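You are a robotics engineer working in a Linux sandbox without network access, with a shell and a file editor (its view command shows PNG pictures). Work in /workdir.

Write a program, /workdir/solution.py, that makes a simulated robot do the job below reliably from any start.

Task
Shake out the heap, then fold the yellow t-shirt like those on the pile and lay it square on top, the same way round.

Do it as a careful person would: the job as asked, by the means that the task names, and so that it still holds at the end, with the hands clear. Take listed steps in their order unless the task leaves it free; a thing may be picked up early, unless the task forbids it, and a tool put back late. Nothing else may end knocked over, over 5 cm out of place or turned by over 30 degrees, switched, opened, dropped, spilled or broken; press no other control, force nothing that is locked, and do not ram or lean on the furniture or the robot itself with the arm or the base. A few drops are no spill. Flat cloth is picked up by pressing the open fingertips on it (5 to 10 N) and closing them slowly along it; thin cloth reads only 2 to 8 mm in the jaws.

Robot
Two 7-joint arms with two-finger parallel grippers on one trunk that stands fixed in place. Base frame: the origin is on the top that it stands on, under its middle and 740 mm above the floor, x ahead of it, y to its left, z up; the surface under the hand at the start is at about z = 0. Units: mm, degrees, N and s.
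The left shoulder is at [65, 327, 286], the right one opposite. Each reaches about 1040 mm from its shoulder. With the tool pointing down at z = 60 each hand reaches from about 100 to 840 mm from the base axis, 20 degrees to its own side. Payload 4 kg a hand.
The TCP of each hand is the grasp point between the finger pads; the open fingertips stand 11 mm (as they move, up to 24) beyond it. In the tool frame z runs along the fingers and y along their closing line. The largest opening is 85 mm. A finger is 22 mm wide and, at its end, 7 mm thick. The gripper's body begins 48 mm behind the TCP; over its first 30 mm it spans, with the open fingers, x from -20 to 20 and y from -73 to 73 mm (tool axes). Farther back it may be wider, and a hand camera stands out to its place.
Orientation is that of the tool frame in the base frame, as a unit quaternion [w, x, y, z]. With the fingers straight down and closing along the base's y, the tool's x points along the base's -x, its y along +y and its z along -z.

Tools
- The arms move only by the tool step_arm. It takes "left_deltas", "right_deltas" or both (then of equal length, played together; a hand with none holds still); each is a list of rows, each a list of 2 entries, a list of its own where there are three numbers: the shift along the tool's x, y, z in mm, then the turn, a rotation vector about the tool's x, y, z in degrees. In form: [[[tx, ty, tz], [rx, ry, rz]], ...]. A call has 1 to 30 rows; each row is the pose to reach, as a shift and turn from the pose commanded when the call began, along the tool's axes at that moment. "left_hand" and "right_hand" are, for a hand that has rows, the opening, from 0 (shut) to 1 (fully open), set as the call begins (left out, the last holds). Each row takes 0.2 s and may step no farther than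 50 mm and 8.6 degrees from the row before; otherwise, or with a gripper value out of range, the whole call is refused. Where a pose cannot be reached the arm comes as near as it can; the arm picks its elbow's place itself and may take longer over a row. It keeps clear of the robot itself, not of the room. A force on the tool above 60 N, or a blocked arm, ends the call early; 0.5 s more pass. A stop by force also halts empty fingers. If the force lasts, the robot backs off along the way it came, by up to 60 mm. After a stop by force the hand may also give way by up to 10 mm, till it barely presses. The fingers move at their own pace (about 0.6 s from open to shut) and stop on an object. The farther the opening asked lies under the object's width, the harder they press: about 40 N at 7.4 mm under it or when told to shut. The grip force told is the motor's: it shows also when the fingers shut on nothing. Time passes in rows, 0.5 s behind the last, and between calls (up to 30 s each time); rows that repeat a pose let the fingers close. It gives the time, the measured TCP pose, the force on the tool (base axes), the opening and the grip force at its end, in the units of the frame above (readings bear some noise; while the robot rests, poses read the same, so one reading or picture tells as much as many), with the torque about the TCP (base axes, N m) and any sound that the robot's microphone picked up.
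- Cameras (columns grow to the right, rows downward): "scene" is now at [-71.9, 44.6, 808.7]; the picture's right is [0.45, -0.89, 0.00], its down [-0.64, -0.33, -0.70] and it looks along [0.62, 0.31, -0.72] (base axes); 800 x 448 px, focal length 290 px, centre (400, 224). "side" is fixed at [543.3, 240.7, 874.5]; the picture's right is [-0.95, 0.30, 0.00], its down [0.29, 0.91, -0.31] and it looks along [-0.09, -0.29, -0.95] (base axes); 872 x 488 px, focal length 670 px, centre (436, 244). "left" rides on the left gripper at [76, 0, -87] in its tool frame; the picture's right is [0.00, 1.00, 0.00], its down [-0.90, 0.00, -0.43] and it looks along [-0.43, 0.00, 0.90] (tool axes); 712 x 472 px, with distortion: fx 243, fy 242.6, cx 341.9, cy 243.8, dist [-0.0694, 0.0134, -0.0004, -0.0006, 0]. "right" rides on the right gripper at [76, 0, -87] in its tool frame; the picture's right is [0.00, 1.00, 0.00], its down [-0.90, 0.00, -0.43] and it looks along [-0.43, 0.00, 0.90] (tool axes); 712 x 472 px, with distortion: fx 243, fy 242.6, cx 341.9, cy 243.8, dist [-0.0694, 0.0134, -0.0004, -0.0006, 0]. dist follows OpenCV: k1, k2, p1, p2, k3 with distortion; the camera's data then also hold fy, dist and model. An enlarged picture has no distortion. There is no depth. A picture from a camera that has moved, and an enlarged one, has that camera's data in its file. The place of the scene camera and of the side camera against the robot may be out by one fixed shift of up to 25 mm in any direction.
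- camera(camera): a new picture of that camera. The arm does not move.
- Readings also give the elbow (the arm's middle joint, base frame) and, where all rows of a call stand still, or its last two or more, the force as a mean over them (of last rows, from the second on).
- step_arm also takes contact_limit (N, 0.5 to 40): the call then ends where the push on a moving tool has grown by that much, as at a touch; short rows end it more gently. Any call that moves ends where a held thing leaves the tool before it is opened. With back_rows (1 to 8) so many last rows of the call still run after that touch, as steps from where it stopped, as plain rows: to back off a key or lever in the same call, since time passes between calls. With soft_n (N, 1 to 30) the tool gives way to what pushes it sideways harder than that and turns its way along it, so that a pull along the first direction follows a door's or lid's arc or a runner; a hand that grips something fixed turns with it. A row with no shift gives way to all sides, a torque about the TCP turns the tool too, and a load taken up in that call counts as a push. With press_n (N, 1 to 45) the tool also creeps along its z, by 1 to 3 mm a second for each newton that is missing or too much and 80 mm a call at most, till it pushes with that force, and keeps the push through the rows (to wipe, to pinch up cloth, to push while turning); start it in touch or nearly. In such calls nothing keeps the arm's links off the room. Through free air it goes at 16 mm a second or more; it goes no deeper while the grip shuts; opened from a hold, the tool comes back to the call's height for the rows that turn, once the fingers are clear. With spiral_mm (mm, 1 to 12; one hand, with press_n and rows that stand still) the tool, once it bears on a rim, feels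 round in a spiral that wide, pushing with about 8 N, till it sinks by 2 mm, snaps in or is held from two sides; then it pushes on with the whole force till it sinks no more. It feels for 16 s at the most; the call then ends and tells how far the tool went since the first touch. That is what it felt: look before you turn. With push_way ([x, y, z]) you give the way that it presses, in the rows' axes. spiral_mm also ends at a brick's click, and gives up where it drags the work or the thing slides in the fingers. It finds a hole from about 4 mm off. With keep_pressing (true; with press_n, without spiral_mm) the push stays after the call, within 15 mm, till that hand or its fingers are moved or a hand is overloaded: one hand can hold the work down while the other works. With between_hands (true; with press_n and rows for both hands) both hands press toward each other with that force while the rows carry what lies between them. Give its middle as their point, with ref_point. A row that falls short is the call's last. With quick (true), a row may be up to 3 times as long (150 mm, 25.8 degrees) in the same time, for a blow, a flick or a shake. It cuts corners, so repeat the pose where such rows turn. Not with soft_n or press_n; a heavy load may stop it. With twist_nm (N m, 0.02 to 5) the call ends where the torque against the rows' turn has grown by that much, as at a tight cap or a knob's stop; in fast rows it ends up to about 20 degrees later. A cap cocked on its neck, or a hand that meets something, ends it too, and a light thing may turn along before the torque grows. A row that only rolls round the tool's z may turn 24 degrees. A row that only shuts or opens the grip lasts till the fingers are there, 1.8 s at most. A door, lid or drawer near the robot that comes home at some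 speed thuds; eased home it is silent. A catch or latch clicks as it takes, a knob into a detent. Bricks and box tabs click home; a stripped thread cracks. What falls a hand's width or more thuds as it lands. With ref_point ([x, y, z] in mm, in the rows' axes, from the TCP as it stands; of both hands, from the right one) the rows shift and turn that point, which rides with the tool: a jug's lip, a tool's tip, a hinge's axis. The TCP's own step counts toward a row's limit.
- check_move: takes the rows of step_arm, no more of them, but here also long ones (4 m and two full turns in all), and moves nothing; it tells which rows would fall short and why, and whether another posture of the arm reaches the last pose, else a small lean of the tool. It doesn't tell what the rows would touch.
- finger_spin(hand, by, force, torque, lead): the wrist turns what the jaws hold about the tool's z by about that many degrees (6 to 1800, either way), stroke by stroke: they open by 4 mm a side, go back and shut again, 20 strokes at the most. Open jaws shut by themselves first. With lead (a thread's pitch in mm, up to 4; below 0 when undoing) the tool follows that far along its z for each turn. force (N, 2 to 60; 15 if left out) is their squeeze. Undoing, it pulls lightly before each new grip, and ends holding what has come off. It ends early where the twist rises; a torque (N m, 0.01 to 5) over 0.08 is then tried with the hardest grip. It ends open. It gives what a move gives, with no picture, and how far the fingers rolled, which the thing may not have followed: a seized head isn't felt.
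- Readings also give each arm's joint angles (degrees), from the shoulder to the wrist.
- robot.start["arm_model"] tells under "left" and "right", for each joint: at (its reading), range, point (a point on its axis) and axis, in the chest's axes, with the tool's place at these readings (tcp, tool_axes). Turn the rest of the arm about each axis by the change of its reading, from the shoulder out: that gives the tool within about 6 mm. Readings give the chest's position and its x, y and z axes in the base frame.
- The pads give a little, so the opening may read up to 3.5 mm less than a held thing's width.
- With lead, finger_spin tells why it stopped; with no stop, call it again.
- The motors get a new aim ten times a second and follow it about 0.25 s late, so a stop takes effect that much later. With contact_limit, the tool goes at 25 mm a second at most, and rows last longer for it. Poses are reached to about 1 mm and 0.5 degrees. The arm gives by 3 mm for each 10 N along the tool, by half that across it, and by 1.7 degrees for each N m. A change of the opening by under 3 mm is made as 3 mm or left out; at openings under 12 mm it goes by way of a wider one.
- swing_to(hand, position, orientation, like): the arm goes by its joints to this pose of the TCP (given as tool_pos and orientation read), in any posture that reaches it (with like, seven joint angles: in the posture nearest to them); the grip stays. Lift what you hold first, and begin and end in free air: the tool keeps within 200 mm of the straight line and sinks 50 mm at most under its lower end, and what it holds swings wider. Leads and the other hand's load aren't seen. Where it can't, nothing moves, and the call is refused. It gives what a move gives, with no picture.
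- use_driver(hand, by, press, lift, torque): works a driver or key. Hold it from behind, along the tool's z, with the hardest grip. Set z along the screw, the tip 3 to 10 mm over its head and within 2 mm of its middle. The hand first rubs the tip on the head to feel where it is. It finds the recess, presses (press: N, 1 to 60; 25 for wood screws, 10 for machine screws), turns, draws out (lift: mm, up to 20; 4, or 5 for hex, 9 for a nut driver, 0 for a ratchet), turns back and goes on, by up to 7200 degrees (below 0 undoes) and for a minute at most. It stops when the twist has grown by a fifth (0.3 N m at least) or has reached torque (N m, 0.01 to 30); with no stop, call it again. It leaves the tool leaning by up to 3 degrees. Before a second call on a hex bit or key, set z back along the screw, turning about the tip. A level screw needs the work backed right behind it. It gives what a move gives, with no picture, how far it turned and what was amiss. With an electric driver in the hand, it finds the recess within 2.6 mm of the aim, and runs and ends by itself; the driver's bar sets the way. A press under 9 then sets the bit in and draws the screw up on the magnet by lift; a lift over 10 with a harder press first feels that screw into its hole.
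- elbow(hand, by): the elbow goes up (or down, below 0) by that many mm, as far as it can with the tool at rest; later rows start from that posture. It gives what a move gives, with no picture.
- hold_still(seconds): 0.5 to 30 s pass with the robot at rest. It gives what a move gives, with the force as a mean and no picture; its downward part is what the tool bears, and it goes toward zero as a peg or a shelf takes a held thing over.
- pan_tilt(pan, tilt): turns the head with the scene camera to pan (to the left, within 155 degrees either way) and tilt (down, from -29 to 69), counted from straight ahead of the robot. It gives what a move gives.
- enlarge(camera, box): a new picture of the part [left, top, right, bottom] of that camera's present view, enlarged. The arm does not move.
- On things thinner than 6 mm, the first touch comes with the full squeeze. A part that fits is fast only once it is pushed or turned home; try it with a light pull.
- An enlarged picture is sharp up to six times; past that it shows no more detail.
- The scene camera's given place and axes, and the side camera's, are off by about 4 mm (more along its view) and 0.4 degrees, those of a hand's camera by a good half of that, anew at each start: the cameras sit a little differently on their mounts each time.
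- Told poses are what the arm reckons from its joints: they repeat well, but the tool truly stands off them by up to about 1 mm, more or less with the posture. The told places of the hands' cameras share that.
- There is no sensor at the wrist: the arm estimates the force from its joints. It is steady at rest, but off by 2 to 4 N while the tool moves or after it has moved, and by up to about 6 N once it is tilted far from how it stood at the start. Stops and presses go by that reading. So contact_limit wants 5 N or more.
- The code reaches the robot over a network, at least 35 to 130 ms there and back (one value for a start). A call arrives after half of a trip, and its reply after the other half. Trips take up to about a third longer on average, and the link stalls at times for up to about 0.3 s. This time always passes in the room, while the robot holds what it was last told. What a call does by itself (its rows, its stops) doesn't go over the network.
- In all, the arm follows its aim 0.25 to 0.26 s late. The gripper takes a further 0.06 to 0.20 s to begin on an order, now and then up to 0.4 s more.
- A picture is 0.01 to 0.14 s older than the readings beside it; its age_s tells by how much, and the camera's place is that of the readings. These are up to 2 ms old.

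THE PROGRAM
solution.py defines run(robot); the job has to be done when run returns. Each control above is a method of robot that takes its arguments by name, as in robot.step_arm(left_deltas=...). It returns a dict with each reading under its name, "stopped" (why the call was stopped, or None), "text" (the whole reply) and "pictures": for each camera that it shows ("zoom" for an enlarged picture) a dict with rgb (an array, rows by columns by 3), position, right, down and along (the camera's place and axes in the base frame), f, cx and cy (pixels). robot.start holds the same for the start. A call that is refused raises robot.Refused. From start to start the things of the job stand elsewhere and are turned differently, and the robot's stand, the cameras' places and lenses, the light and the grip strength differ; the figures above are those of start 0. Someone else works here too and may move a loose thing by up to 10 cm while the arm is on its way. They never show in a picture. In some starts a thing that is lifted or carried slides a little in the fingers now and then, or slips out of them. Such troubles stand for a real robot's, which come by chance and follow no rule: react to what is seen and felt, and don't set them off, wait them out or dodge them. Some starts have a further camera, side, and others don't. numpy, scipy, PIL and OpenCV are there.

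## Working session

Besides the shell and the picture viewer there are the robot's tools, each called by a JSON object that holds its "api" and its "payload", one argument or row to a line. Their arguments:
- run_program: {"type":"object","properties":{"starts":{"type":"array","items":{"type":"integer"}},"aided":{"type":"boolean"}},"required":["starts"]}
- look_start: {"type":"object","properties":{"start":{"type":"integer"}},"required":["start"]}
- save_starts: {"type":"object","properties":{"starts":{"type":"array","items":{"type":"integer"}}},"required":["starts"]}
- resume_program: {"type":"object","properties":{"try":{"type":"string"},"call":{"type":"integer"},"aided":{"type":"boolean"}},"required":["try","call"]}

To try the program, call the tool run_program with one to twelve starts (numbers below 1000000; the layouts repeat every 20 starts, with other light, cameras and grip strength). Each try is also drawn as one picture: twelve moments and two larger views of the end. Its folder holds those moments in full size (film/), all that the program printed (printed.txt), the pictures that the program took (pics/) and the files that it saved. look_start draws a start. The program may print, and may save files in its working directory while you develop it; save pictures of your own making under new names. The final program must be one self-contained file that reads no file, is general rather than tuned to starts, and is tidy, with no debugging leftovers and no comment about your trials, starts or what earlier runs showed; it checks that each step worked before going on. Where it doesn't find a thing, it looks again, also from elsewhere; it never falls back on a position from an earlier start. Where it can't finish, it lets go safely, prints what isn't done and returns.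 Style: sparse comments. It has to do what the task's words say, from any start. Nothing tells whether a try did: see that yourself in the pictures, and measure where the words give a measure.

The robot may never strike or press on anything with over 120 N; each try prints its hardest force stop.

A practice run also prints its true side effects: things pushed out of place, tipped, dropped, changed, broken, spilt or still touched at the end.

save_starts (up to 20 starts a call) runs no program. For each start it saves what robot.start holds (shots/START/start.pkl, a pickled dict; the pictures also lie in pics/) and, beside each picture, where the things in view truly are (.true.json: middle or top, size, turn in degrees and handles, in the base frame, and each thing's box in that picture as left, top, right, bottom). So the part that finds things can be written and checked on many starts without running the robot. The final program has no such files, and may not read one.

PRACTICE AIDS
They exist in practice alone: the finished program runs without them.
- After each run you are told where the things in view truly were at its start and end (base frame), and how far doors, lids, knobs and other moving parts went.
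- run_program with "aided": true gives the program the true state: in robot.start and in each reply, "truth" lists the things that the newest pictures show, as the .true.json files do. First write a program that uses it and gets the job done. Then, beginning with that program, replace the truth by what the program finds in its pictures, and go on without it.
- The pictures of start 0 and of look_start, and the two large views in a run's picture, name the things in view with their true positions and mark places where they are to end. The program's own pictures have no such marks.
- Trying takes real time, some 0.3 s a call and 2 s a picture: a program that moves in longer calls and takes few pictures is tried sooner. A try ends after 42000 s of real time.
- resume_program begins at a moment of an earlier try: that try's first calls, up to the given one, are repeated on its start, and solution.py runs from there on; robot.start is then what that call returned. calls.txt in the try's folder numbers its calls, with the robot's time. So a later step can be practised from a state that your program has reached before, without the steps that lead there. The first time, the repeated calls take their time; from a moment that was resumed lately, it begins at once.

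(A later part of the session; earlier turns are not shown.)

```bash
cd /workdir && ls && wc -l src/*.py tools/*.py && cat src/head.py src/devlog.py src/vision.py
```

```text
build.sh
exp.sh
old
pics
runs
shots
solution.py
src
start0
tools
v
    38 src/devlog.py
    13 src/e2.py
    96 src/e3.py
    21 src/e4.py
    30 src/expbase.py
    39 src/head.py
   599 src/job.py
    83 src/lib0.py
   225 src/motion.py
   177 src/room.py
   249 src/shirt.py
   150 src/vision.py
    33 src/xh.py
    33 src/xh2.py
    42 src/xk.py
    43 src/xq.py
    28 tools/coll.py
     9 tools/crop.py
    13 tools/drift.py
    24 tools/emu.py
     8 tools/env.py
    25 tools/fits.py
    20 tools/geo.py
    10 tools/layouts.py
    23 tools/lays.py
    23 tools/looks.py
    68 tools/mock.py
    46 tools/plans.py
    22 tools/reach.py
    15 tools/sheet.py
   152 tools/sim.py
    12 tools/simx.py
     6 tools/t_lay.py
    13 tools/t_mock.py
     9 tools/t_pile.py
     7 tools/t_table.py
    25 tools/tails.py
    31 tools/tops.py
  2460 total
import collections
import itertools

import cv2
import numpy as np
from scipy import ndimage as ndi, optimize, stats
from scipy.spatial.transform import Rotation as Rot

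UP = np.array([0.0, 0.0, 1.0])


def vec(*parts):
    return np.hstack(parts).astype(float)


def norm(v):
    return np.linalg.norm(v, axis=-1)


def unit(v):
    return np.asarray(v, float) / (norm(v) + 1e-9)


def way(degrees):
    return np.array([np.cos(np.radians(degrees)), np.sin(np.radians(degrees))])


def bearing(v):
    return np.degrees(np.arctan2(v[1], v[0]))


def across(v):
    return np.array([-v[1], v[0]])


def wrap(degrees, span=360.0):
    return (degrees + span / 2) % span - span / 2


import time, pickle, sys, traceback
np.set_printoptions(precision=0, suppress=True, linewidth=200)
LOGFILE = None; SNAP = True
def log(*a):
    global LOGFILE
    LOGFILE = LOGFILE or open('log.txt', 'w')
    print(*a, file=LOGFILE, flush=True)
class Logged:
    def __init__(s, robot):
        s.r = robot; s.start = robot.start; s.Refused = robot.Refused; s.t0 = time.time(); s.n = 0; s.truth = None; s.P_ = None
        s.keep(robot.start)
    def keep(s, r):
        T = [t for t in r.get('truth') or [] if 'own_corners' in t]
        if T: s.truth = T[0]
        P = [(np.round(t['centre'][:2]).tolist(), t.get('yaw')) for t in r.get('truth') or [] if t['name'].startswith('folded') and t['centre'][2] > 20]
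        if P and P != getattr(s, 'P_', None): s.P_ = P; log('   TRUE PILE', P)
        return bool(T)
    def __getattr__(s, name):
        def call(**kw):
            L = getattr(s.r, name)(**kw); s.n += 1
            who = [f.name for f in traceback.extract_stack()[:-1] if f.name[0] not in '<_' and f.name not in ('move', 'picture', 'call', 'run', 'swing', 'go')][-2:]
            if name in ('camera', 'enlarge'):
                if s.keep(L): log(f"  #{s.n} {name} {kw['camera']} truth", np.array(s.truth['own_corners']).astype(int).tolist(), np.array(s.truth['neck']).astype(int).tolist(), s.truth['lies_open'], s.truth['top_z'], 'C', np.array(s.truth['corners']).astype(int).tolist())
                else: log(f"  #{s.n} {name} {kw['camera']}")
            elif name == 'check_move': log(f"  #{s.n} check", {k: v for k, v in L.items() if k != 'pictures'})
            elif 'time' in L:
                ex = [l for l in L['text'].split('\n') if not l.startswith(('left_', 'right_', 'chest', 'head', 'time', 'left joints', 'right joints'))]
                n = len(kw.get('left_deltas') or kw.get('right_deltas') or [])
                hs = [h for h in ('left', 'right') if h + '_deltas' in kw or kw.get('hand') == h]
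                log(f"  #{s.n} t={L['time']} {'/'.join(who)} {name if name != 'step_arm' else n}", *[f"{h[0].upper()}{vec(L[h+'_tool_pos'])} F{vec(L[h+'_ft_force'])} w{L[h+'_grip_width']} q{vec(L[h+'_joint angles'])}" for h in hs], 'STOP ' + str(L['stopped']) if L['stopped'] else '', 'NOTE ' + str(ex) if ex else '')
                if SNAP and name == 'step_arm' and (who[-1] in ('spread', 'shake', 'stack', 'take_tail') and n > 4):
                    for c in ['side' if 'side' in s.start['pictures'] else 'scene'] + (hs[:1] if who[-1] == 'stack' else []): s.camera(camera=c)
            return L
        return call
DUMPS = [0]
def dump(sight):
    im = np.dstack([sight.known * 90 + sight.ink * 160, sight.known * 90 + sight.cloth * 120 - sight.ink * 200, sight.known * 90 + sight.cloth * 160 - sight.ink * 200]).clip(0, 255).astype(np.uint8)
    DUMPS[0] += 1; cv2.imwrite(f'sight{DUMPS[0]:02d}.png', np.ascontiguousarray(im[::-1, ::-1].transpose(1, 0, 2))); log('   sight', DUMPS[0], sight.grid.centre)
# ---------------------------------------------------------------- pictures

def project(pic, pts):
    d = np.asarray(pts, float) - pic['position']
    z = d @ pic['along']
    x, y = d @ pic['right'] / np.maximum(z, 1), d @ pic['down'] / np.maximum(z, 1)
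    ok = z > 10
    if pic.get('dist') is not None:
        k1, k2, p1, p2, k3 = pic['dist']
        r = np.minimum(x * x + y * y, 5)
        ok &= r < 5
        s = 1 + r * (k1 + r * (k2 + r * k3))
        x, y = x * s + 2 * p1 * x * y + p2 * (r + 2 * x * x), y * s + p1 * (r + 2 * y * y) + 2 * p2 * x * y
    u, v = pic['cx'] + pic['f'] * x, pic['cy'] + pic.get('fy', pic['f']) * y
    return np.where(ok, u, -1e4), np.where(ok, v, -1e4)


def sample(pic, pts, image=None):
    """The picture's values at these places, and whether each is in view."""
    image = pic['rgb'] if image is None else image
    u, v = project(pic, pts)
    seen = (u > 1) & (v > 1) & (u < image.shape[1] - 1) & (v < image.shape[0] - 1)
    u, v = (np.clip(c - .5, -9, 9999).astype(np.float32) for c in (u, v))
    return cv2.remap(image, u, v, cv2.INTER_LINEAR, borderMode=cv2.BORDER_REPLICATE), seen


class Grid:
    """A level raster: columns along the heading, rows along the heading plus 90 degrees."""

    def __init__(self, centre, half, res, heading=0.0):
        self.centre, self.res = np.array(centre[:2], float), res
        self.axes = np.array([way(heading), way(heading + 90)])
        self.n = int(half / res)
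        k = np.arange(-self.n, self.n + 1)
        self.xy = self.place(np.stack(np.meshgrid(k, k), -1) + self.n)

    def place(self, cell):
        return self.centre + (np.asarray(cell, float) - self.n) * self.res @ self.axes

    def cell(self, xy):
        return (np.asarray(xy, float)[..., :2] - self.centre) @ self.axes.T / self.res + self.n

    def at(self, z):
        return np.dstack([self.xy, np.broadcast_to(z, self.xy.shape[:2])])

    def fill(self, polygon):
        mask = np.zeros(self.xy.shape[:2], np.uint8)
        return cv2.fillPoly(mask, [np.round(self.cell(polygon) * 8).astype(np.int32)], 1, shift=3) > 0


def disc(radius):
    n = 2 * int(round(radius)) + 1
    return cv2.getStructuringElement(cv2.MORPH_ELLIPSE, (n, n))


def morph(mask, op, radius):
    return cv2.morphologyEx(mask.astype(np.uint8), op, disc(radius)) > 0


def hsv(rgb):
    return np.moveaxis(cv2.cvtColor(rgb.astype(np.float32) / 255, cv2.COLOR_RGB2HSV), -1, 0)


def yellow(rgb):
    hue, saturation, value = hsv(rgb)
    return (hue > 27) & (hue < 64) & (saturation > .4) & (value > .12)


def on_hand(pic):
    return pic.get('dist') is not None


def covered(pic):
    """Pixels of a hand camera's picture that its own gripper or the other arm covers."""
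    rows, cols = pic['rgb'].shape[:2]
    x, y = np.meshgrid((np.arange(cols) - pic['cx']) / pic['f'], (np.arange(rows) - pic['cy']) / pic['f'])
    fingers = (np.abs(x) > .28 - .25 * (y - .1)) & (np.abs(x) < .52 + 1.6 * (y - .1)) & (y > .08)
    mask = ((fingers | (y > .55)) & on_hand(pic)).astype(np.uint8)
    for centre, radius in zip(*pic.get('other arm', ())):
        u, v = project(pic, centre)
        if u > -1e4:
            cv2.circle(mask, (int(u), int(v)), int(1.15 * radius * pic['f'] / ((centre - pic['position']) @ pic['along'])), 1, -1)
    return mask


def look_down(pic, grid, z):
    """The picture laid on a level at height z, and where it shows that level."""
    rgb, seen = sample(pic, grid.at(z))
    hidden, _ = sample(pic, grid.at(z), covered(pic))
    return rgb, seen & (hidden == 0)


def find_table(pics):
    """The table's outline, as the outward normals of its four edges and their offsets."""
    grid = Grid((250, 0), 900, 4)
    near = norm(grid.xy - (220, 0)) < 220
    votes, slopes = [], []
    for pic in pics:
        rgb, seen = look_down(pic, grid, 0)
        seen &= ~morph(yellow(rgb), cv2.MORPH_DILATE, 4) & (norm(grid.xy - pic['position'][:2]) < 1.6 * pic['position'][2])
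        if (near & seen).sum() < 300:
            continue
        log = np.log(pic['rgb'].astype(np.float32) + 10)
        grey = log.mean(2)
        grain = cv2.medianBlur(np.abs(cv2.GaussianBlur(grey, (0, 0), .7) - cv2.GaussianBlur(grey, (0, 0), 2)), 5)
        tone = np.dstack([cv2.GaussianBlur(log - grey[..., None], (0, 0), 1.2), grey * .1, np.minimum(grain, .02) * 3])
        tone = np.dstack([sample(pic, grid.at(0), tone[..., i].copy())[0] for i in range(5)])
        apart = norm(tone - np.median(tone[near & seen], axis=0))
        votes.append(np.where(seen, np.clip(2 - apart / .03, 0, 1), np.nan))
        if on_hand(pic):
            slopes.append((seen, np.gradient(ndi.gaussian_filter(tone[..., :4], (1, 1, 0)), axis=(1, 0))))
    known = np.isfinite(votes).any(0)
    places, top = grid.xy[known], np.nanmean(np.array(votes)[:, known], 0) - .6

    def outline(heading):
        normals = np.array([way(heading + 90 * k) for k in range(4)])
        reach = places[::3] @ normals.T
        offsets, total = np.full(4, 200.0), 0
        for k in list(range(4)) * 3:
            within = np.delete(reach < offsets, k, 1).all(1)
            gain = np.cumsum(np.bincount(((reach[within, k] + 2000) / 4).astype(int), top[::3][within], 1000))
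            offsets[k], total = (550 + gain[550:].argmax() + 1) * 4 - 2000, gain[550:].max()
        return total, heading, offsets

    def first_edge(heading, offsets, k):
        """The innermost straight step in tone that the hands' pictures share."""
        normals = np.array([way(heading + 90 * i) for i in range(4)])
        reach = grid.xy @ normals.T
        within = np.delete(reach < offsets - 20, k, 2).all(2) & (reach[..., k] > 200)
        steps = []
        for seen, (dx, dy) in slopes:
            line = (reach[within & seen, k] / 3).astype(int)
            slope = (dx * normals[k, 0] + dy * normals[k, 1])[within & seen]
            count = np.bincount(line, minlength=600)
            steps.append(np.where(count > 25, norm(np.stack([np.bincount(line, s, 600) for s in slope.T], 1)) / (count + 1), np.nan))
        shared = np.isfinite(steps).sum(0) > 1
        step = np.zeros(600)
        step[shared] = np.exp(np.nanmean(np.log(np.array(steps)[:, shared] + 1e-4), 0))
        step[int(offsets[k] / 3) + 12:] = 0
        if step.max() < .003:
            return 0, offsets[k]
        first = np.argmax(step > max(.003, .5 * step.max()))
        return step.max(), (first + step[first:first + 6].argmax() + .5) * 3

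    _, heading, offsets = max((outline(a) for a in np.arange(0, 90, 3.0)), key=lambda o: o[0])
    edges = {turn: np.array([first_edge(turn, offsets, k) for k in range(4)]) for turn in heading + np.arange(-3, 3.1, 1)}
    heading = max(edges, key=lambda turn: edges[turn][:, 0].sum())
    return np.array([way(heading + 90 * k) for k in range(4)]), edges[heading][:, 1]
```

```bash
cd /workdir && cat src/motion.py
```

```text
# ---------------------------------------------------------------- arms

LEFT, RIGHT = HANDS = ('left', 'right')
OTHER = {LEFT: RIGHT, RIGHT: LEFT}
TIP = 24.0  # the shut fingertips stand this far beyond the TCP
WRIST_PLAY = 158.0
# Balls round the camera, its counterpart and the jaws: their places from the fingertips in the tool's axes, and radii.
HAND = np.array([(76, 0, -111, 33), (60, 0, -165, 33), (-38, 0, -135, 22), (0, 52, -75, 22), (0, -52, -75, 22), (0, 0, -75, 30), (0, 0, -30, 22)])


def pose(xy, z, yaw, lean=(0, 0)):
    """Place of the shut fingertips, bearing of the camera's side, and the fingers' lean as a level vector in degrees."""
    return vec(xy[:2], z, yaw, lean)


def at_height(p, z):
    return pose(p, z, p[3], p[4:])


def pointing(lean):
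    angle = norm(lean)[..., None]
    return np.concatenate([np.radians(lean) * np.sinc(angle / 180), -np.cos(np.radians(angle))], -1)


def orientation(p):
    return Rot.from_rotvec(vec(-across(p[4:]), 0), degrees=True) * Rot.from_euler('ZX', [p[3], 180], degrees=True)


class Arms:
    def __init__(self, robot):
        self.robot, self.now = robot, robot.start
        self.shoulder, self.links, self.pose = {}, {}, {}
        for hand in HANDS:
            model = robot.start['arm_model'][hand]
            joints = np.array(model['point']) + robot.start['chest position']
            self.shoulder[hand] = vec(joints[0][:2], joints[1][2])
            ends = np.vstack([joints[[1, 3, 5]], vec(model['tcp']) + robot.start['chest position']])
            self.links[hand] = norm(np.diff(ends, axis=0)) + [0, 0, TIP]
            self.pose[hand] = self.read_pose(hand, 0)

    def turn(self, hand):
        return Rot.from_quat(np.roll(self.now[hand + '_orientation'], -1))

    def tip(self, hand):
        return vec(self.now[hand + '_tool_pos']) + self.turn(hand).apply(UP * TIP)

    def width(self, hand):
        return self.now[hand + '_grip_width']

    def force(self, hand):
        return vec(self.now[hand + '_ft_force'])

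    def swivel(self, hand):
        return abs(self.now[hand + '_joint angles'][2])

    def read_pose(self, hand, near):
        fingers = self.turn(hand).apply(UP)
        lean = unit(fingers[:2]) * np.degrees(np.arccos(np.clip(-fingers[2], -1, 1)))
        level = Rot.from_rotvec(vec(across(lean), 0), degrees=True) * self.turn(hand)
        return vec(self.tip(hand), near + wrap(bearing(level.apply([1, 0, 0])) - near), lean)

    def at(self, hand, xy=None, z=None, yaw=None):
        """The hand's present pose with these parts changed."""
        p = self.pose[hand]
        return pose(*[old if new is None else new for old, new in zip((p[:2], p[2], p[3]), (xy, z, yaw))], p[4:])

    def heading(self, hand, p):
        return bearing(vec(p)[:2] - self.shoulder[hand][:2])

    def plain(self, hand, xy, z):
        return pose(xy, z, self.heading(hand, xy))

    def bends(self, hand, p, lean):
        """Turn of the arm, then its shoulder, elbow and wrist angles, with the elbow uppermost."""
        upper, fore, tool = self.links[hand]
        fingers = pointing(lean)
        d = p[:3] - tool * fingers - self.shoulder[hand]
        r, z = norm(d[..., :2]), d[..., 2]
        elbow = np.arccos(np.clip((r * r + z * z - upper ** 2 - fore ** 2) / (2 * upper * fore), -1, 1))
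        shoulder = np.arctan2(r, z) - np.arctan2(fore * np.sin(elbow), upper + fore * np.cos(elbow))
        outward = (d[..., :2] * fingers[..., :2]).sum(-1) / r
        wrist = np.arccos(np.clip(outward * np.sin(shoulder + elbow) + fingers[..., 2] * np.cos(shoulder + elbow), -1, 1))
        return np.degrees([np.arctan2(d[..., 1], d[..., 0]), shoulder, elbow, wrist])

    def reaching_lean(self, hand, p, along=None, limit=100):
        """The lean nearest to the pose's own, changed along one bearing, with which the arm gets there."""
        heading = self.heading(hand, p)
        changes = np.arange(-limit, limit, .5)
        leans = p[4:] + changes[np.argsort(np.abs(changes)), None] * way(heading if along is None else along)
        turn, _, elbow, wrist = self.bends(hand, p, leans)
        good = (elbow > 28) & (elbow < 139) & (wrist < 106) & (np.abs(wrap(turn - heading)) < 60)
        return leans[good.argmax()] if good.any() else None

    def reachable(self, hand, p, along=None, limit=100):
        """The pose with its lean and yaw changed as far as the arm needs."""
        lean = self.reaching_lean(hand, p, along, limit)
        lean = p[4:] if lean is None else lean
        turn = self.bends(hand, p, lean)[0]
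        return pose(p, p[2], np.clip(p[3], turn - WRIST_PLAY, turn + WRIST_PLAY), lean)

    def balls(self, hand, p):
        """Centres and radii of balls that cover the arm in this pose."""
        p = self.reachable(hand, p)
        (turn, slope, _, _), (upper, _, tool) = self.bends(hand, p, p[4:]), self.links[hand]
        shoulder, fingers = self.shoulder[hand], pointing(p[4:])
        joints = [shoulder * [1, 1, 0], shoulder, shoulder + upper * vec(way(turn) * way(slope)[1], way(slope)[0]),
                  p[:3] - tool * fingers, p[:3] - 120 * fingers]
        arm = np.vstack([np.linspace(a, b, 9)[1:] for a, b in zip(joints, joints[1:])])
        return np.vstack([arm, p[:3] + orientation(p).apply(HAND[:, :3])]), vec([50] * 24, [45] * 8, HAND[:, 3])

    def gap(self, poses):
        """The room between the two arms; a hand without a pose stays where it is."""
        (a, ra), (b, rb) = (self.balls(h, poses.get(h, self.pose[h])) for h in HANDS)
        return (norm(a[:, None] - b) - ra[:, None] - rb).min()

    def least_gap(self, *ways):
        """The least room between the arms on the way from the first of these poses to the last."""
        at, least = {**self.pose, **ways[0]}, self.gap(ways[0])
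        for goal in ways[1:]:
            n = int(max(np.abs(p - at[h]).max() for h, p in goal.items()) / 45) + 1
            for k in np.arange(1, n + 1) / n:
                least = min(least, self.gap({h: at[h] + (goal.get(h, at[h]) - at[h]) * k for h in HANDS}))
            at.update(goal)
        return least

    def swing(self, hand, p):
        aim = self.reachable(hand, p)
        turn, shoulder, elbow, wrist = self.bends(hand, aim, aim[4:])
        like = vec(turn if hand == RIGHT else -turn, shoulder, 0, elbow, 0, wrist, turn - aim[3])
        self.now = self.robot.swing_to(hand=hand, position=(p[:3] - orientation(aim).apply(UP * TIP)).tolist(),
                                       orientation=np.roll(orientation(aim).as_quat(), 1).tolist(), like=like.tolist())
        self.pose[hand] = p

    def raise_elbow(self, hand, play=22):
        """Takes the elbow back to the top if it has wandered; the tool stays at rest."""
        if play < self.swivel(hand) < 85 and abs(self.now[hand + '_joint angles'][1]) > 12:
            self.now = self.robot.elbow(hand=hand, by=150)

    def settle(self, hand, play):
        """Restores the usual posture, by a swing if need be; tells whether the arm has it."""
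        self.raise_elbow(hand)
        try:
            if self.swivel(hand) > play:
                self.swing(hand, self.pose[hand])
        except self.robot.Refused:
            log('REFUSED')  #DEV
            return False
        return True

    def aimed(self, hand):
        """The TCP's commanded place and turn: a pressing tool stands back from its aim."""
        fingers = self.turn(hand).apply(UP)
        push = -self.force(hand) @ fingers
        return vec(self.now[hand + '_tool_pos']) + fingers * .3 * push * (push > 5), self.turn(hand)

    def rows(self, ways, step, twist):
        """Cuts a list of {hand: pose} into rows of TCP places and turns, short enough for the tool and for every joint."""
        def state(hand, p):
            p = self.reachable(hand, p)
            angles, turn = self.bends(hand, p, p[4:]), orientation(p)
            return p[:3] - turn.apply(UP * TIP), turn, vec(angles, angles[0] - p[3])

        def length(a, b):
            return max(norm(b[0] - a[0]) / step, np.degrees((a[1].inv() * b[1]).magnitude()) / twist, np.abs(b[2] - a[2]).max() / 10.5, 1e-6)

        def between(a, b, k):
            return a[0] + k * (b[0] - a[0]), a[1] * Rot.from_rotvec(k * (a[1].inv() * b[1]).as_rotvec()), a[2] + k * (b[2] - a[2])

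        at = {h: self.pose[h] for h in HANDS if any(h in w for w in ways)}
        rows = [{h: (*self.aimed(h), state(h, p)[2]) for h, p in at.items()}]
        for goal in ways:
            goal = {**at, **goal}
            n = int(max(np.abs(goal[h] - at[h]).max() for h in at) / 12) + 1
            fine = [rows[-1]] + [{h: state(h, at[h] + (goal[h] - at[h]) * k) for h in at} for k in np.arange(1, n + 1) / n]
            cost = np.cumsum([0] + [max(length(a[h], b[h]) for h in at) for a, b in zip(fine, fine[1:])])
            for c in np.linspace(0, cost[-1], int(np.ceil(cost[-1])) + 1)[1:]:
                i = min(np.searchsorted(cost, c), n)
                rows.append({h: between(fine[i - 1][h], fine[i][h], (c - cost[i - 1]) / (cost[i] - cost[i - 1])) for h in at})
            at = goal
        return rows[1:], at

    def deltas(self, rows):
        call = {}
        for hand in rows[0]:
            origin, turn = self.aimed(hand)
            call[hand + '_deltas'] = [[turn.inv().apply(r[hand][0] - origin).tolist(),
                                       (turn.inv() * r[hand][1]).as_rotvec(degrees=True).tolist()] for r in rows]
        return call

    def move(self, *ways, step=46, grip=None, **options):
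        """Runs through the poses, with the openings (mm) set first; tells whether the hands got to the last."""
        grip = grip or {}
        ways = [{**{h: self.pose[h] for h in grip}, **(ways[0] if ways else {})}, *ways[1:]]
        if step > 48:
            options['quick'] = True
        rows, goal = self.rows(ways, step, 16 if step > 48 else 8)
        for first in range(0, len(rows), 30):
            part = rows[first:first + 30]
            self.now = self.robot.step_arm(**self.deltas(part), **{h + '_hand': w / 85 for h, w in grip.items()}, **options)
            if self.now['stopped'] or any(norm(self.aimed(h)[0] - part[-1][h][0]) > 8 for h in goal):
                break
        arrived = all(norm(self.tip(h) - goal[h][:3]) < 14 for h in goal)
        for hand, p in goal.items():
            self.pose[hand] = p if arrived else self.read_pose(hand, p[3])
        return arrived

    def viewpoint(self, hand, target, z=400, beside=None):
        """A pose from which the hand's camera looks down on the target, clear of the other hand's pose if that is given."""
        heading = self.heading(hand, target)
        for tilt in sorted(np.arange(-30, 66, 2.0), key=lambda t: abs(t - 12)):
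            c, s = way(tilt)
            back = 76 * c - 111 * s + (z + 76 * s + 111 * c) * np.tan(np.radians(tilt - 12))
            p = pose(target[:2] - way(heading) * back, z, heading, way(heading) * tilt)
            if (p[:2] - self.shoulder[hand][:2]) @ way(heading) > 230 and self.reaching_lean(hand, p, limit=.5) is not None:
                if beside is None or self.gap({hand: p, OTHER[hand]: beside}) > 50:
                    return p
        return self.plain(hand, self.shoulder[hand][:2] + way(heading) * 300, z)

    def picture(self, camera):
        pic = self.robot.camera(camera=camera)['pictures'][camera]
        if camera in HANDS:
            pic['other arm'] = self.balls(OTHER[camera], self.pose[OTHER[camera]])
        return pic
```

```bash
cd /workdir && cat src/room.py
```

```text
# ---------------------------------------------------------------- table and pile

class Frame:
    """Level axes, of either handedness."""

    def __init__(self, origin, x, y):
        self.origin, self.x, self.y, self.axes = origin, x, y, np.array([x, y])
        self.sense = np.sign(across(x) @ y)

    def __call__(self, x, y):
        return self.origin + x * self.x + y * self.y

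    def place(self, xy):
        return self.origin + xy @ self.axes

    def local(self, xy):
        return (xy - self.origin) @ self.axes.T


class Pile:
    """A box whose frame has y toward the collar."""

    def __init__(self, x, y, heading, width, length, height):
        self.frame = Frame(vec(x, y), way(heading - 90), way(heading))
        self.size, self.height = vec(width, length), height
        self.mark, self.sticking_out = None, 0.0

    def distance(self, xy):
        beyond = np.abs(self.frame.local(xy)) - self.size / 2
        return norm(np.maximum(beyond, 0)) + np.minimum(beyond.max(-1), 0)

    def sight_gap(self, eye, xy, z=0.0):
        """How far the lines from the eye to these places at height z pass beside the pile."""
        levels = (eye[2] - np.linspace(8, self.height, 4)) / (eye[2] - z)
        return np.min([self.distance(eye[:2] + (xy - eye[:2]) * k) for k in levels], 0)


def solid(mask, radius):
    return morph(ndi.binary_fill_holes(morph(mask, cv2.MORPH_CLOSE, radius)), cv2.MORPH_OPEN, 1)


def ink(rgb, cloth, res):
    """How strongly each cell of the cloth is printed on: darker and greyer than the cloth around it."""
    usual = cv2.medianBlur(rgb, 2 * int(22 / res) + 1).astype(np.float32) + 5
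    rgb = rgb.astype(np.float32) + 5
    greyer = rgb[..., 2] / rgb[..., 0] - usual[..., 2] / usual[..., 0]
    darker = 1 - rgb[..., 0] / usual[..., 0]
    return morph(cloth, cv2.MORPH_ERODE, 9 / res) * np.clip(np.minimum(greyer - .03, darker) / .1, 0, 1)


def find_pile(pics, inside, old=None):
    """The folded pile: the squarest yellow thing on the table, with the print at the end away from its collar."""
    grid = Grid((350, 0), 800, 4) if old is None else Grid(old.frame.origin, 280, 4)
    views = [look_down(pic, grid, 35) for pic in pics]
    shown = sum(seen * 1.0 for _, seen in views)
    cloth = sum((solid(yellow(rgb), 1) & seen) * 1.0 for rgb, seen in views) > .7 * shown
    depth = ndi.distance_transform_edt(solid(cloth & (inside(grid.xy) > 0), 1)) * grid.res
    cores, count = ndi.label(depth > 65)
    best = (.8, None)
    for core in range(1, count + 1):
        blob = (ndi.distance_transform_edt(cores != core) * grid.res < 90) & (depth > 0)
        box = cv2.minAreaRect(grid.xy[morph(blob, cv2.MORPH_OPEN, 4)].astype(np.float32))
        best = max(best, (blob.sum() * grid.res ** 2 / np.prod(np.add(box[1], grid.res)), box), key=lambda b: b[0])
    if best[1] is None:
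        return None
    centre, (length, width), heading = best[1]
    return fit_pile(pics, Pile(*centre, heading, width, length, 40 if old is None else old.height))


def fit_pile(pics, guess):
    """Takes the height from the print's parallax, the box from its outline, and the way round from the print's place."""
    grid = Grid(guess.frame.origin, 240, 2)
    rims, prints = [], []
    for pic in filter(on_hand, pics):
        eye = vec(pic['position'])
        rgb, seen = look_down(pic, grid, guess.height)
        cloth = solid(yellow(rgb), 2)
        rim = grid.xy[cloth & ~morph(cloth, cv2.MORPH_ERODE, 1) & morph(seen, cv2.MORPH_ERODE, 3)][::3]
        rims.append((eye, rim[np.abs(guess.sight_gap(eye, rim, guess.height)) < 25]))
        top = guess.distance(grid.xy) < -5
        if (cloth & seen)[top].mean() > .85:
            prints.append((eye, cv2.GaussianBlur(ink(rgb, cloth & seen & top, grid.res), (0, 0), 1.2)))
    if not prints or sum(len(rim) for _, rim in rims) < 100 or max(p.sum() for _, p in prints) < 5:
        return None

    def printed(z):
        cells = [grid.cell(eye[:2] + (grid.xy - eye[:2]) * (eye[2] - guess.height) / (eye[2] - z)) for eye, _ in prints]
        return sum(cv2.remap(p, c.astype(np.float32), None, cv2.INTER_LINEAR) for (_, p), c in zip(prints, cells))

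    def misfit(p):
        return vec(*[Pile(*p, height).sight_gap(eye, rim, guess.height) for eye, rim in rims])

    height = guess.height if len(prints) < 2 else max(np.arange(16, 90, 2.0), key=lambda z: (printed(z) ** 2).sum())
    start = vec(guess.frame.origin, bearing(guess.frame.y), guess.size)
    x, y, heading, width, length = box = optimize.least_squares(misfit, start, loss='cauchy', f_scale=5, max_nfev=25).x
    mark = grid.xy.reshape(-1, 2)[cv2.GaussianBlur(printed(height), (0, 0), 12).argmax()]
    quarter = int(np.round(wrap(bearing(vec(x, y) - mark) - heading) / 90))
    pile = Pile(x, y, heading + 90 * quarter, *((length, width) if quarter % 2 else (width, length)), height)
    pile.mark, pile.sticking_out = mark, np.percentile(misfit(box), 99)
    return pile


def short(value, wanted):
    return (np.maximum(wanted - value, 0) / 10) ** 2


def crossing(line):
    """What it costs to have the left hand this far from the right one."""
    return short(-abs(wrap(bearing(line) - 90)), -45 - norm(line) / 12) * 2


class Room:
    """The free table, as maps of what it costs to put cloth or a hand at each place."""

    def __init__(self, table, arms):
        self.normals, self.offsets = table
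        self.arms, self.bases = arms, {h: arms.shoulder[h][:2] for h in HANDS}
        self.grid = Grid((300, 0), 1250, 5)
        self.pile, self.top, self.maps = None, 0.0, {}
        self.whim, self.chance = 0.0, np.random.default_rng(0)

    def inside(self, xy):
        return (self.offsets - xy @ self.normals.T).min(-1)

    def put_pile(self, pile):
        self.pile, xy = pile, self.grid.xy
        edge, beside, mast = self.inside(xy), pile.distance(xy), norm(xy)
        out = {h: norm(xy - self.bases[h]) for h in HANDS}
        posts = np.minimum(mast - 10, np.minimum(*out.values())) - 48
        roomy = .004 * (short(edge, 90) + short(beside, 110))
        maps = {'lie': .07 * short(edge, 5) + .3 * short(edge, -110) + .25 * short(beside, 20) + .5 * short(posts, 0) + roomy,
                'flat': short(edge, 8) + short(beside, 22) + short(posts, 15) + roomy,
                'taut': short(beside, 22) + short(posts, 0)}
        for h in HANDS:
            aside = np.abs(bearing((xy - self.bases[h]).T).T)
            body = short(mast, 170) + short(out[OTHER[h]], 160) + short(out[h], 170) + 9 * short(-aside, -66)
            maps['high', h] = body + .03 * short(-out[h], -720)
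            maps['low', h] = body + .05 * short(out[h], 260) + .05 * short(-out[h], -730) + .05 * short(beside, 35)
            maps['pinch', h] = (body + .08 * short(out[h], 270) + .08 * short(-out[h], -700) + short(-out[h], -820)
                                + short(edge, 30) + short(beside, 48) + roomy)
        self.maps = {kind: values.astype(np.float32) for kind, values in maps.items()}

    def cost(self, kind, xy):
        column, row = np.clip(np.round(self.grid.cell(xy)).astype(int), 0, 2 * self.grid.n).T
        return self.maps[kind][row, column]

    def crowding(self, left, right):
        """What it costs to have the fingertips at these two points."""
        yaw = bearing(left - right)
        gap = self.arms.gap({LEFT: pose(left, left[2], wrap(yaw)), RIGHT: pose(right, right[2], wrap(yaw + 180))})
        return crossing((left - right)[:2]) + .6 * short(gap, 50)

    def place(self, spots, pairs, senses):
        """The cheapest frame and its cost, for a list of (map, point, weight) and pairs of places of the two hands in it."""
        n, options = self.grid.n, []
        for angle, sense in itertools.product(np.arange(0, 360, 5.0), senses):
            axes = np.array([-sense * across(way(angle)), way(angle)])
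            if sum(crossing((left - right)[:2] @ axes) for left, right in pairs) > 30:
                continue
            total = self.whim * self.chance.random()
            for kind, point, weight in spots:
                column, row = n + np.round(point[:2] @ axes / self.grid.res).astype(int)
                total = total + weight * self.maps[kind][row - 110:row + 111:2, column - 70:column + 91:2]
            row, column = np.unravel_index(total.argmin(), total.shape)
            options.append((total.min(), Frame(self.grid.place((n - 70 + 2 * column, n - 110 + 2 * row)), *axes)))
        best = np.inf, None
        for cost, frame in sorted(options, key=lambda option: option[0]):
            if cost < best[0]:
                cost += sum(self.crowding(*[vec(frame.place(p[:2]), p[2]) for p in pair]) for pair in pairs)
                best = min(best, (cost, frame), key=lambda option: option[0])
        return best

    def floor(self, xy):
        """The lowest safe height of the fingertips."""
        return np.interp(self.pile.distance(xy), [18, 30], [self.top + 14, -30])
```

```bash
cd /workdir && cat src/shirt.py
```

```text
# ---------------------------------------------------------------- the shirt

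# The flat shirt: x from its middle line, y from the hem to the collar.
HALF = np.array([(176, 0), (178, 291), (222, 276), (275, 371), (150, 438), (66, 468), (52, 479)], float)
OUTLINE = np.vstack([HALF, (0, 467), HALF[::-1] * [-1, 1]])
BODY, MIDDLE = 176.0, 238.0  # half the width, and where it is folded in half
PRINT, NECK = vec(0, 300), vec(0, 470)
HEM, SLEEVE, ARM, SHOULDER = vec(155, 21), vec(245, 361), vec(200, 387), vec(135, 421)
# Where the shirt can be held, and how poor a hold that is.
HOLDS = (ARM, 0), (HEM, 1), (SLEEVE, 2), (vec(155, 75), 5), (SHOULDER, 6)
WAIST = np.array([(140, MIDDLE + 3), (-140, MIDDLE + 3)])
OPENING = 38.0  # of the jaws, for a pinch
PLEAT = OPENING / 2  # cloth that a pinch takes up on either side
SIDE_CREASE = 112.0  # from the shirt's middle line
SHEET = Grid((0, MIDDLE), 440, 3)

Hold = collections.namedtuple('Hold', 'point place inward flat flaw hand', defaults=[True, 0, None])


class Lost(Exception):
    pass


class Shape:
    """An outline that can be matched to the cloth's rim."""

    def __init__(self, polygon):
        inside = SHEET.fill(polygon)
        self.field = SHEET.res * (ndi.distance_transform_edt(~inside) - ndi.distance_transform_edt(inside))
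        self.field -= np.sign(self.field) * SHEET.res / 2
        self.edge = SHEET.xy[inside & (self.field > -2)]
        self.core = SHEET.xy[::3, ::3][self.field[::3, ::3] < -12]

    def outside(self, xy):
        return ndi.map_coordinates(self.field, SHEET.cell(np.atleast_2d(xy)).T[::-1], order=1, mode='nearest')

    def match(self, rim, flaps, hinge):
        """Moves two flaps, joined loosely at the hinge's points, until their common outline runs along the rim."""
        pivot = rim.mean(0)

        def moved(p):
            turns = [np.array([way(a), way(a + 90)]) for a in p[4:]]
            return [Frame((f.origin - pivot) @ turn + pivot + shift, *f.axes @ turn) for f, turn, shift in zip(flaps, turns, (p[:2], p[2:4]))]

        def misfit(p):
            a, b = moved(p)
            return vec(np.minimum(self.outside(a.local(rim)), self.outside(b.local(rim))), *[*(a.place(hinge) - b.place(hinge)) / 3] * 12)

        best = np.full(6, .1)
        for scale in (15, 5):
            best = optimize.least_squares(misfit, best, loss='cauchy', f_scale=scale, x_scale=10, max_nfev=30).x
        return moved(best)


FLAT = Shape(OUTLINE)


class Sight:
    """The hands' pictures merged into one view of the cloth from above, at height z."""

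    def __init__(self, pics, room, centre, z, half=440):
        self.grid = grid = Grid(centre, half, 2.5)
        slant, cloth, self.ink, self.rough = np.full(grid.xy.shape[:2], np.inf), False, 0, 0
        for pic in pics:
            eye = vec(pic['position'])
            rgb, seen = look_down(pic, grid, z)
            angle = norm(grid.xy - eye[:2]) / eye[2]
            take = seen & (angle < slant) & (room.pile.sight_gap(eye, grid.xy, z) > 12)
            found = solid(yellow(rgb), 1)
            slant, cloth = np.where(take, angle, slant), np.where(take, found, cloth)
            self.ink = np.where(take, ink(rgb, found, grid.res), self.ink)
            shade = np.log(rgb[..., 0].astype(np.float32) + 5)
            self.rough = np.where(take, cv2.GaussianBlur(shade, (0, 0), 4) - cv2.GaussianBlur(shade, (0, 0), 1), self.rough)
        self.known = np.isfinite(slant) & (room.inside(grid.xy) > 0)
        parts, _ = ndi.label(morph(cloth & self.known, cv2.MORPH_OPEN, 2))
        areas = np.bincount(parts.ravel()) * grid.res ** 2
        areas[0] = 0
        self.cloth = cloth & self.known & morph(areas[parts] > max(1200, areas.max() / 8), cv2.MORPH_DILATE, 4)
        self.bare = self.known & ~self.cloth
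        rim = self.cloth & morph(self.bare, cv2.MORPH_DILATE, 1)
        self.points, self.rim = grid.xy[self.cloth], grid.xy[rim]
        self.from_rim = ndi.distance_transform_edt(~rim) * grid.res

    def read(self, image, xy):
        column, row = np.moveaxis(self.grid.cell(xy), -1, 0)
        return ndi.map_coordinates(image.astype(np.float32), np.atleast_1d(row, column), order=0)

    def traced(self, line, slack=9):
        """The share of these places that the cloth's rim runs along."""
        return np.mean((self.read(self.from_rim, line) < slack) & (self.read(self.known, line) > 0))

    def crossed(self, line, slack=14):
        """The share of these places that are in view but far from the cloth's rim."""
        return np.mean((self.read(self.from_rim, line) > slack) & (self.read(self.known, line) > 0))

    def end(self, tip):
        """Where to pinch an end of the cloth, the direction inward, and how blunt or hidden that end is."""
        near = self.points[norm(self.points - tip) < 45]
        inward = unit(near.mean(0) - tip)
        hidden = 1 - self.read(self.bare, tip - inward * 10)[0]
        return tip + inward * 20, inward, len(near) * self.grid.res ** 2 / 300 + 30 * hidden

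    def print_near(self, xy):
        """The middle of the print, if it shows near this place."""
        weights = self.ink[self.cloth] * (norm(self.points - xy) < 110)
        log('   ink', round(weights.sum() * 6.25))  #DEV
        return weights @ self.points / weights.sum() if weights.sum() * self.grid.res ** 2 > 200 else None


def hanging(left, right):
    """The shirt's frame as it hangs from these two points: y toward the left hand, x down its longer flap."""
    middle, line = (left + right) / 2, unit(left - right)
    depths = (OUTLINE - middle) @ across(line)
    return Frame(middle, across(line) * (1 if depths.max() > -depths.min() - 4 * np.sign(across(line)[1]) else -1), line)


def single(hung, point, from_crease=45, from_flap=15):
    """Whether this point lies clear of the crease and of the other flap."""
    x, y = hung.local(point)
    return abs(x) > from_crease and FLAT.outside(hung(-x, y))[0] > from_flap


class Shirt:
    """Explains a sight as the shirt, doubled over between two grips. Its frame places the flap that trails farther."""

    def __init__(self, sight, lay, span, meant=None):
        self.sight, self.lay = sight, lay
        raster = Grid((220, 0), 390, 6)
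        places = lay.place(raster.xy)
        cloth = sight.read(sight.cloth, places) > 0
        weight = sight.read(sight.known, places) * np.clip((raster.xy[..., 0] + 30) / 110, .2, 1)

        def overlap(grips, shift):
            moved, flaps = Frame(shift[:2], way(shift[2]), way(shift[2] + 90)), hanging(*grips).local(OUTLINE)
            model = raster.fill(moved.place(flaps)) | raster.fill(moved.place(flaps * [-1, 1]))
            model &= raster.xy[..., 0] > min(shift[0], -10) - 10
            return weight[model & cloth].sum() / (weight[model | cloth].sum() + 1)

        def refine(grips):
            shift, best = start, overlap(grips, start)
            for step in (16, 16, 16, 8, 8, 4):
                for change in np.vstack([np.eye(3), -np.eye(3)]) * [step, step, step / 4]:
                    score = overlap(grips, shift + change)
                    if score > best:
                        shift, best = shift + change, score
            return best, grips, shift

        ring = cv2.findContours((FLAT.field < -18).astype(np.uint8), cv2.RETR_EXTERNAL, cv2.CHAIN_APPROX_NONE)[0][0]
        ring, start = SHEET.place(ring[::8, 0]), vec(-20, 0, 0)
        pairs = [(a, b) for a in ring[ring[:, 0] >= 0] for b in ring if abs(norm(a - b) - np.clip(span, 150, 520)) < 50]
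        pairs = sorted(pairs, key=lambda grips: -overlap(grips, start))[:16] + ([meant] if meant else [])
        self.fit, self.grips, shift = max(map(refine, pairs), key=lambda r: r[0] + .05 * (r[1] is meant))
        self.hung, moved = hanging(*self.grips), Frame(shift[:2], way(shift[2]), way(shift[2] + 90))
        flaps = [lay.place(moved.place(self.hung.local(np.eye(3)[:, 1:]) * [side, 1])) for side in (1, -1)]
        self.flaps = [Frame(origin, x - origin, y - origin) for origin, x, y in flaps]
        rim = sight.rim[lay.local(sight.rim)[:, 0] > 40][::3]
        if len(rim) > 30:
            self.flaps = FLAT.match(rim, self.flaps, np.array(self.grips))
        self.frame = self.flaps[0]

    def trails(self, point):
        return self.hung.local(point)[0] > 0

    def flap(self, point):
        return self.flaps[0 if self.trails(point) else 1]

    def edge_near(self, point, radius=50):
        return self.flap(point).place(FLAT.edge[norm(FLAT.edge - point) < radius])

    def neckline(self):
        """How clearly the deep neckline of the shirt's front shows."""
        sight, frame = self.sight, self.flap(NECK)
        seams = ndi.maximum_filter(np.clip(sight.rough, 0, .02), 3) * morph(sight.cloth, cv2.MORPH_ERODE, 2)
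        seams = seams - np.median(seams[sight.cloth])
        arc, shifts = way(np.linspace(198, 342, 30)).T, Grid(NECK, 45, 3).xy.reshape(-1, 1, 2)
        arcs = [(arc * size) @ [way(turn), way(turn + 90)] for size in ((62, 64), (70, 62), (78, 60)) for turn in (-12, 0, 12)]
        return max(sight.read(seams, frame.place(shifts + arc)).reshape(-1, 6, 5).mean(2).min(1).max() for arc in arcs)

    def face_up(self, expected=None):
        """Whether the longer flap lies face up."""
        log('   neck', round(self.neckline() * 1000, 1))  #DEV
        if self.sight.print_near(self.flap(PRINT).place(PRINT)) is not None:
            return self.trails(PRINT)
        if self.neckline() > .013:
            return self.trails(NECK)
        if single(self.hung, PRINT) and self.sight.read(self.sight.cloth, self.flap(PRINT).place(PRINT))[0]:
            return not self.trails(PRINT)
        return not self.trails(NECK) if expected is None else expected

    def holds(self, held):
        """Where the shirt can be taken: parts that lie flat and clear, and the two ends that it was laid by."""
        found = []
        for point, flaw in [(p * [side, 1], flaw) for p, flaw in HOLDS for side in (1, -1)]:
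            edge, flap = self.edge_near(point), self.flap(point)
            if single(self.hung, point) and self.sight.traced(edge) > .45 + self.sight.crossed(edge):
                found.append(Hold(point, flap.place(point), unit((vec(0, MIDDLE) - point) @ flap.axes), True, flaw + 3 * (not self.trails(point))))
        points = self.sight.points[self.lay.local(self.sight.points)[:, 0] < 70]
        for hand, grip, sign in zip(HANDS, self.grips, (1, -1)):
            corner = min(HEM, SLEEVE, key=lambda corner: norm(corner - np.abs(grip))) * [np.sign(grip[0]), 1]
            if hand in held:
                found.append(Hold(grip, held[hand], None, False, norm(corner - grip) / 30, hand))
            elif norm(corner - grip) < 70 and len(points):
                spot, inward, blunt = self.sight.end(points[np.argmax(points @ (sign * self.lay.y - .3 * self.lay.x))])
                if blunt < 10:
                    found.append(Hold(corner, spot, inward, False, 7))
        return found

    def waist_lies_clear(self):
        sight, core = self.sight, FLAT.core[self.hung.local(FLAT.core)[:, 0] > 45]
        bare = sight.read(sight.bare, self.frame.place(core))
        waist = (np.abs(core[:, 1] - MIDDLE + 40) < 90) & (np.abs(core[:, 0]) < BODY - 15)
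        seams = [self.frame.place(np.linspace((side * BODY, 70), (side * BODY, MIDDLE), 50)) for side in (1, -1)]
        ends = max(sight.traced(self.frame.place(FLAT.edge[norm(FLAT.edge - (0, y)) < 150])) for y in (0, 2 * MIDDLE))
        free = all(self.trails(w) and single(self.hung, w, 10, -10) for w in WAIST)
        log('   waist', free, np.round([bare.mean(), bare[waist].mean(), *map(sight.traced, seams), *map(sight.crossed, seams), ends], 2).tolist())  #DEV
        return (free and self.fit > .85 and bare.mean() < .14 and bare[waist].mean() < .04 and ends > .25
                and max(map(sight.traced, seams)) > .5)


class Halved:
    """The shirt as it lies folded in half: its frame has y from the crease, through the print, to the collar."""

    def __init__(self, sight, lay):
        self.sight, self.frame = sight, None
        x, y = lay.local(sight.rim).T
        x, y = (c[(np.abs(x + PLEAT) < 60) & (np.abs(y) < 125)] for c in (x, y))
        self.mark = sight.print_near(lay(PRINT[1] - MIDDLE - PLEAT, 0))
        if self.mark is not None and len(x) > 40:
            slope, offset = stats.siegelslopes(x, y)
            up = unit(lay.x - slope * lay.y)
            self.frame = Frame(self.mark - up * ((self.mark - lay(offset, 0)) @ up), -across(up), up)
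            local = self.frame.local(sight.points)
            self.length = np.percentile(local[np.abs(local[:, 0]) < SIDE_CREASE, 1], 99.7)

    def edge(self, y, half):
        return self.frame.place(np.linspace((-half, y), (half, y), 60))

    def neat(self):
        sight, frame = self.sight, self.frame
        if frame is None:
            return False
        x, y = frame.local(sight.points).T
        sides = np.abs(np.percentile(x[np.abs(y - 20) < 15], [1, 99]))
        plain = (np.abs(x) < SIDE_CREASE - 8) & (y > 12) & (y < 200) & (np.hypot(x, y - MIDDLE) > 82) & ((np.abs(x) > 70) | (y > 128))
        wrinkled = np.mean(sight.rough[sight.cloth][plain] > .03)
        crease, hem = sight.traced(self.edge(0, SIDE_CREASE + 15)), sight.traced(self.edge(self.length - 10, SIDE_CREASE), 16)
        log('   halved', frame.origin, round(bearing(frame.y)), 'length', round(self.length), 'mark', frame.local(self.mark)[1].round(), 'sides', sides, np.round([crease, hem, wrinkled, np.percentile(sight.rough[sight.cloth][plain], 98)], 3).tolist())  #DEV
        return (abs(self.length - MIDDLE - 4) < 17 and abs(frame.local(self.mark)[1] + MIDDLE - PRINT[1]) < 13
                and sides.min() > SIDE_CREASE + 22 and crease > .8 and hem > .6 and wrinkled < .05)
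```

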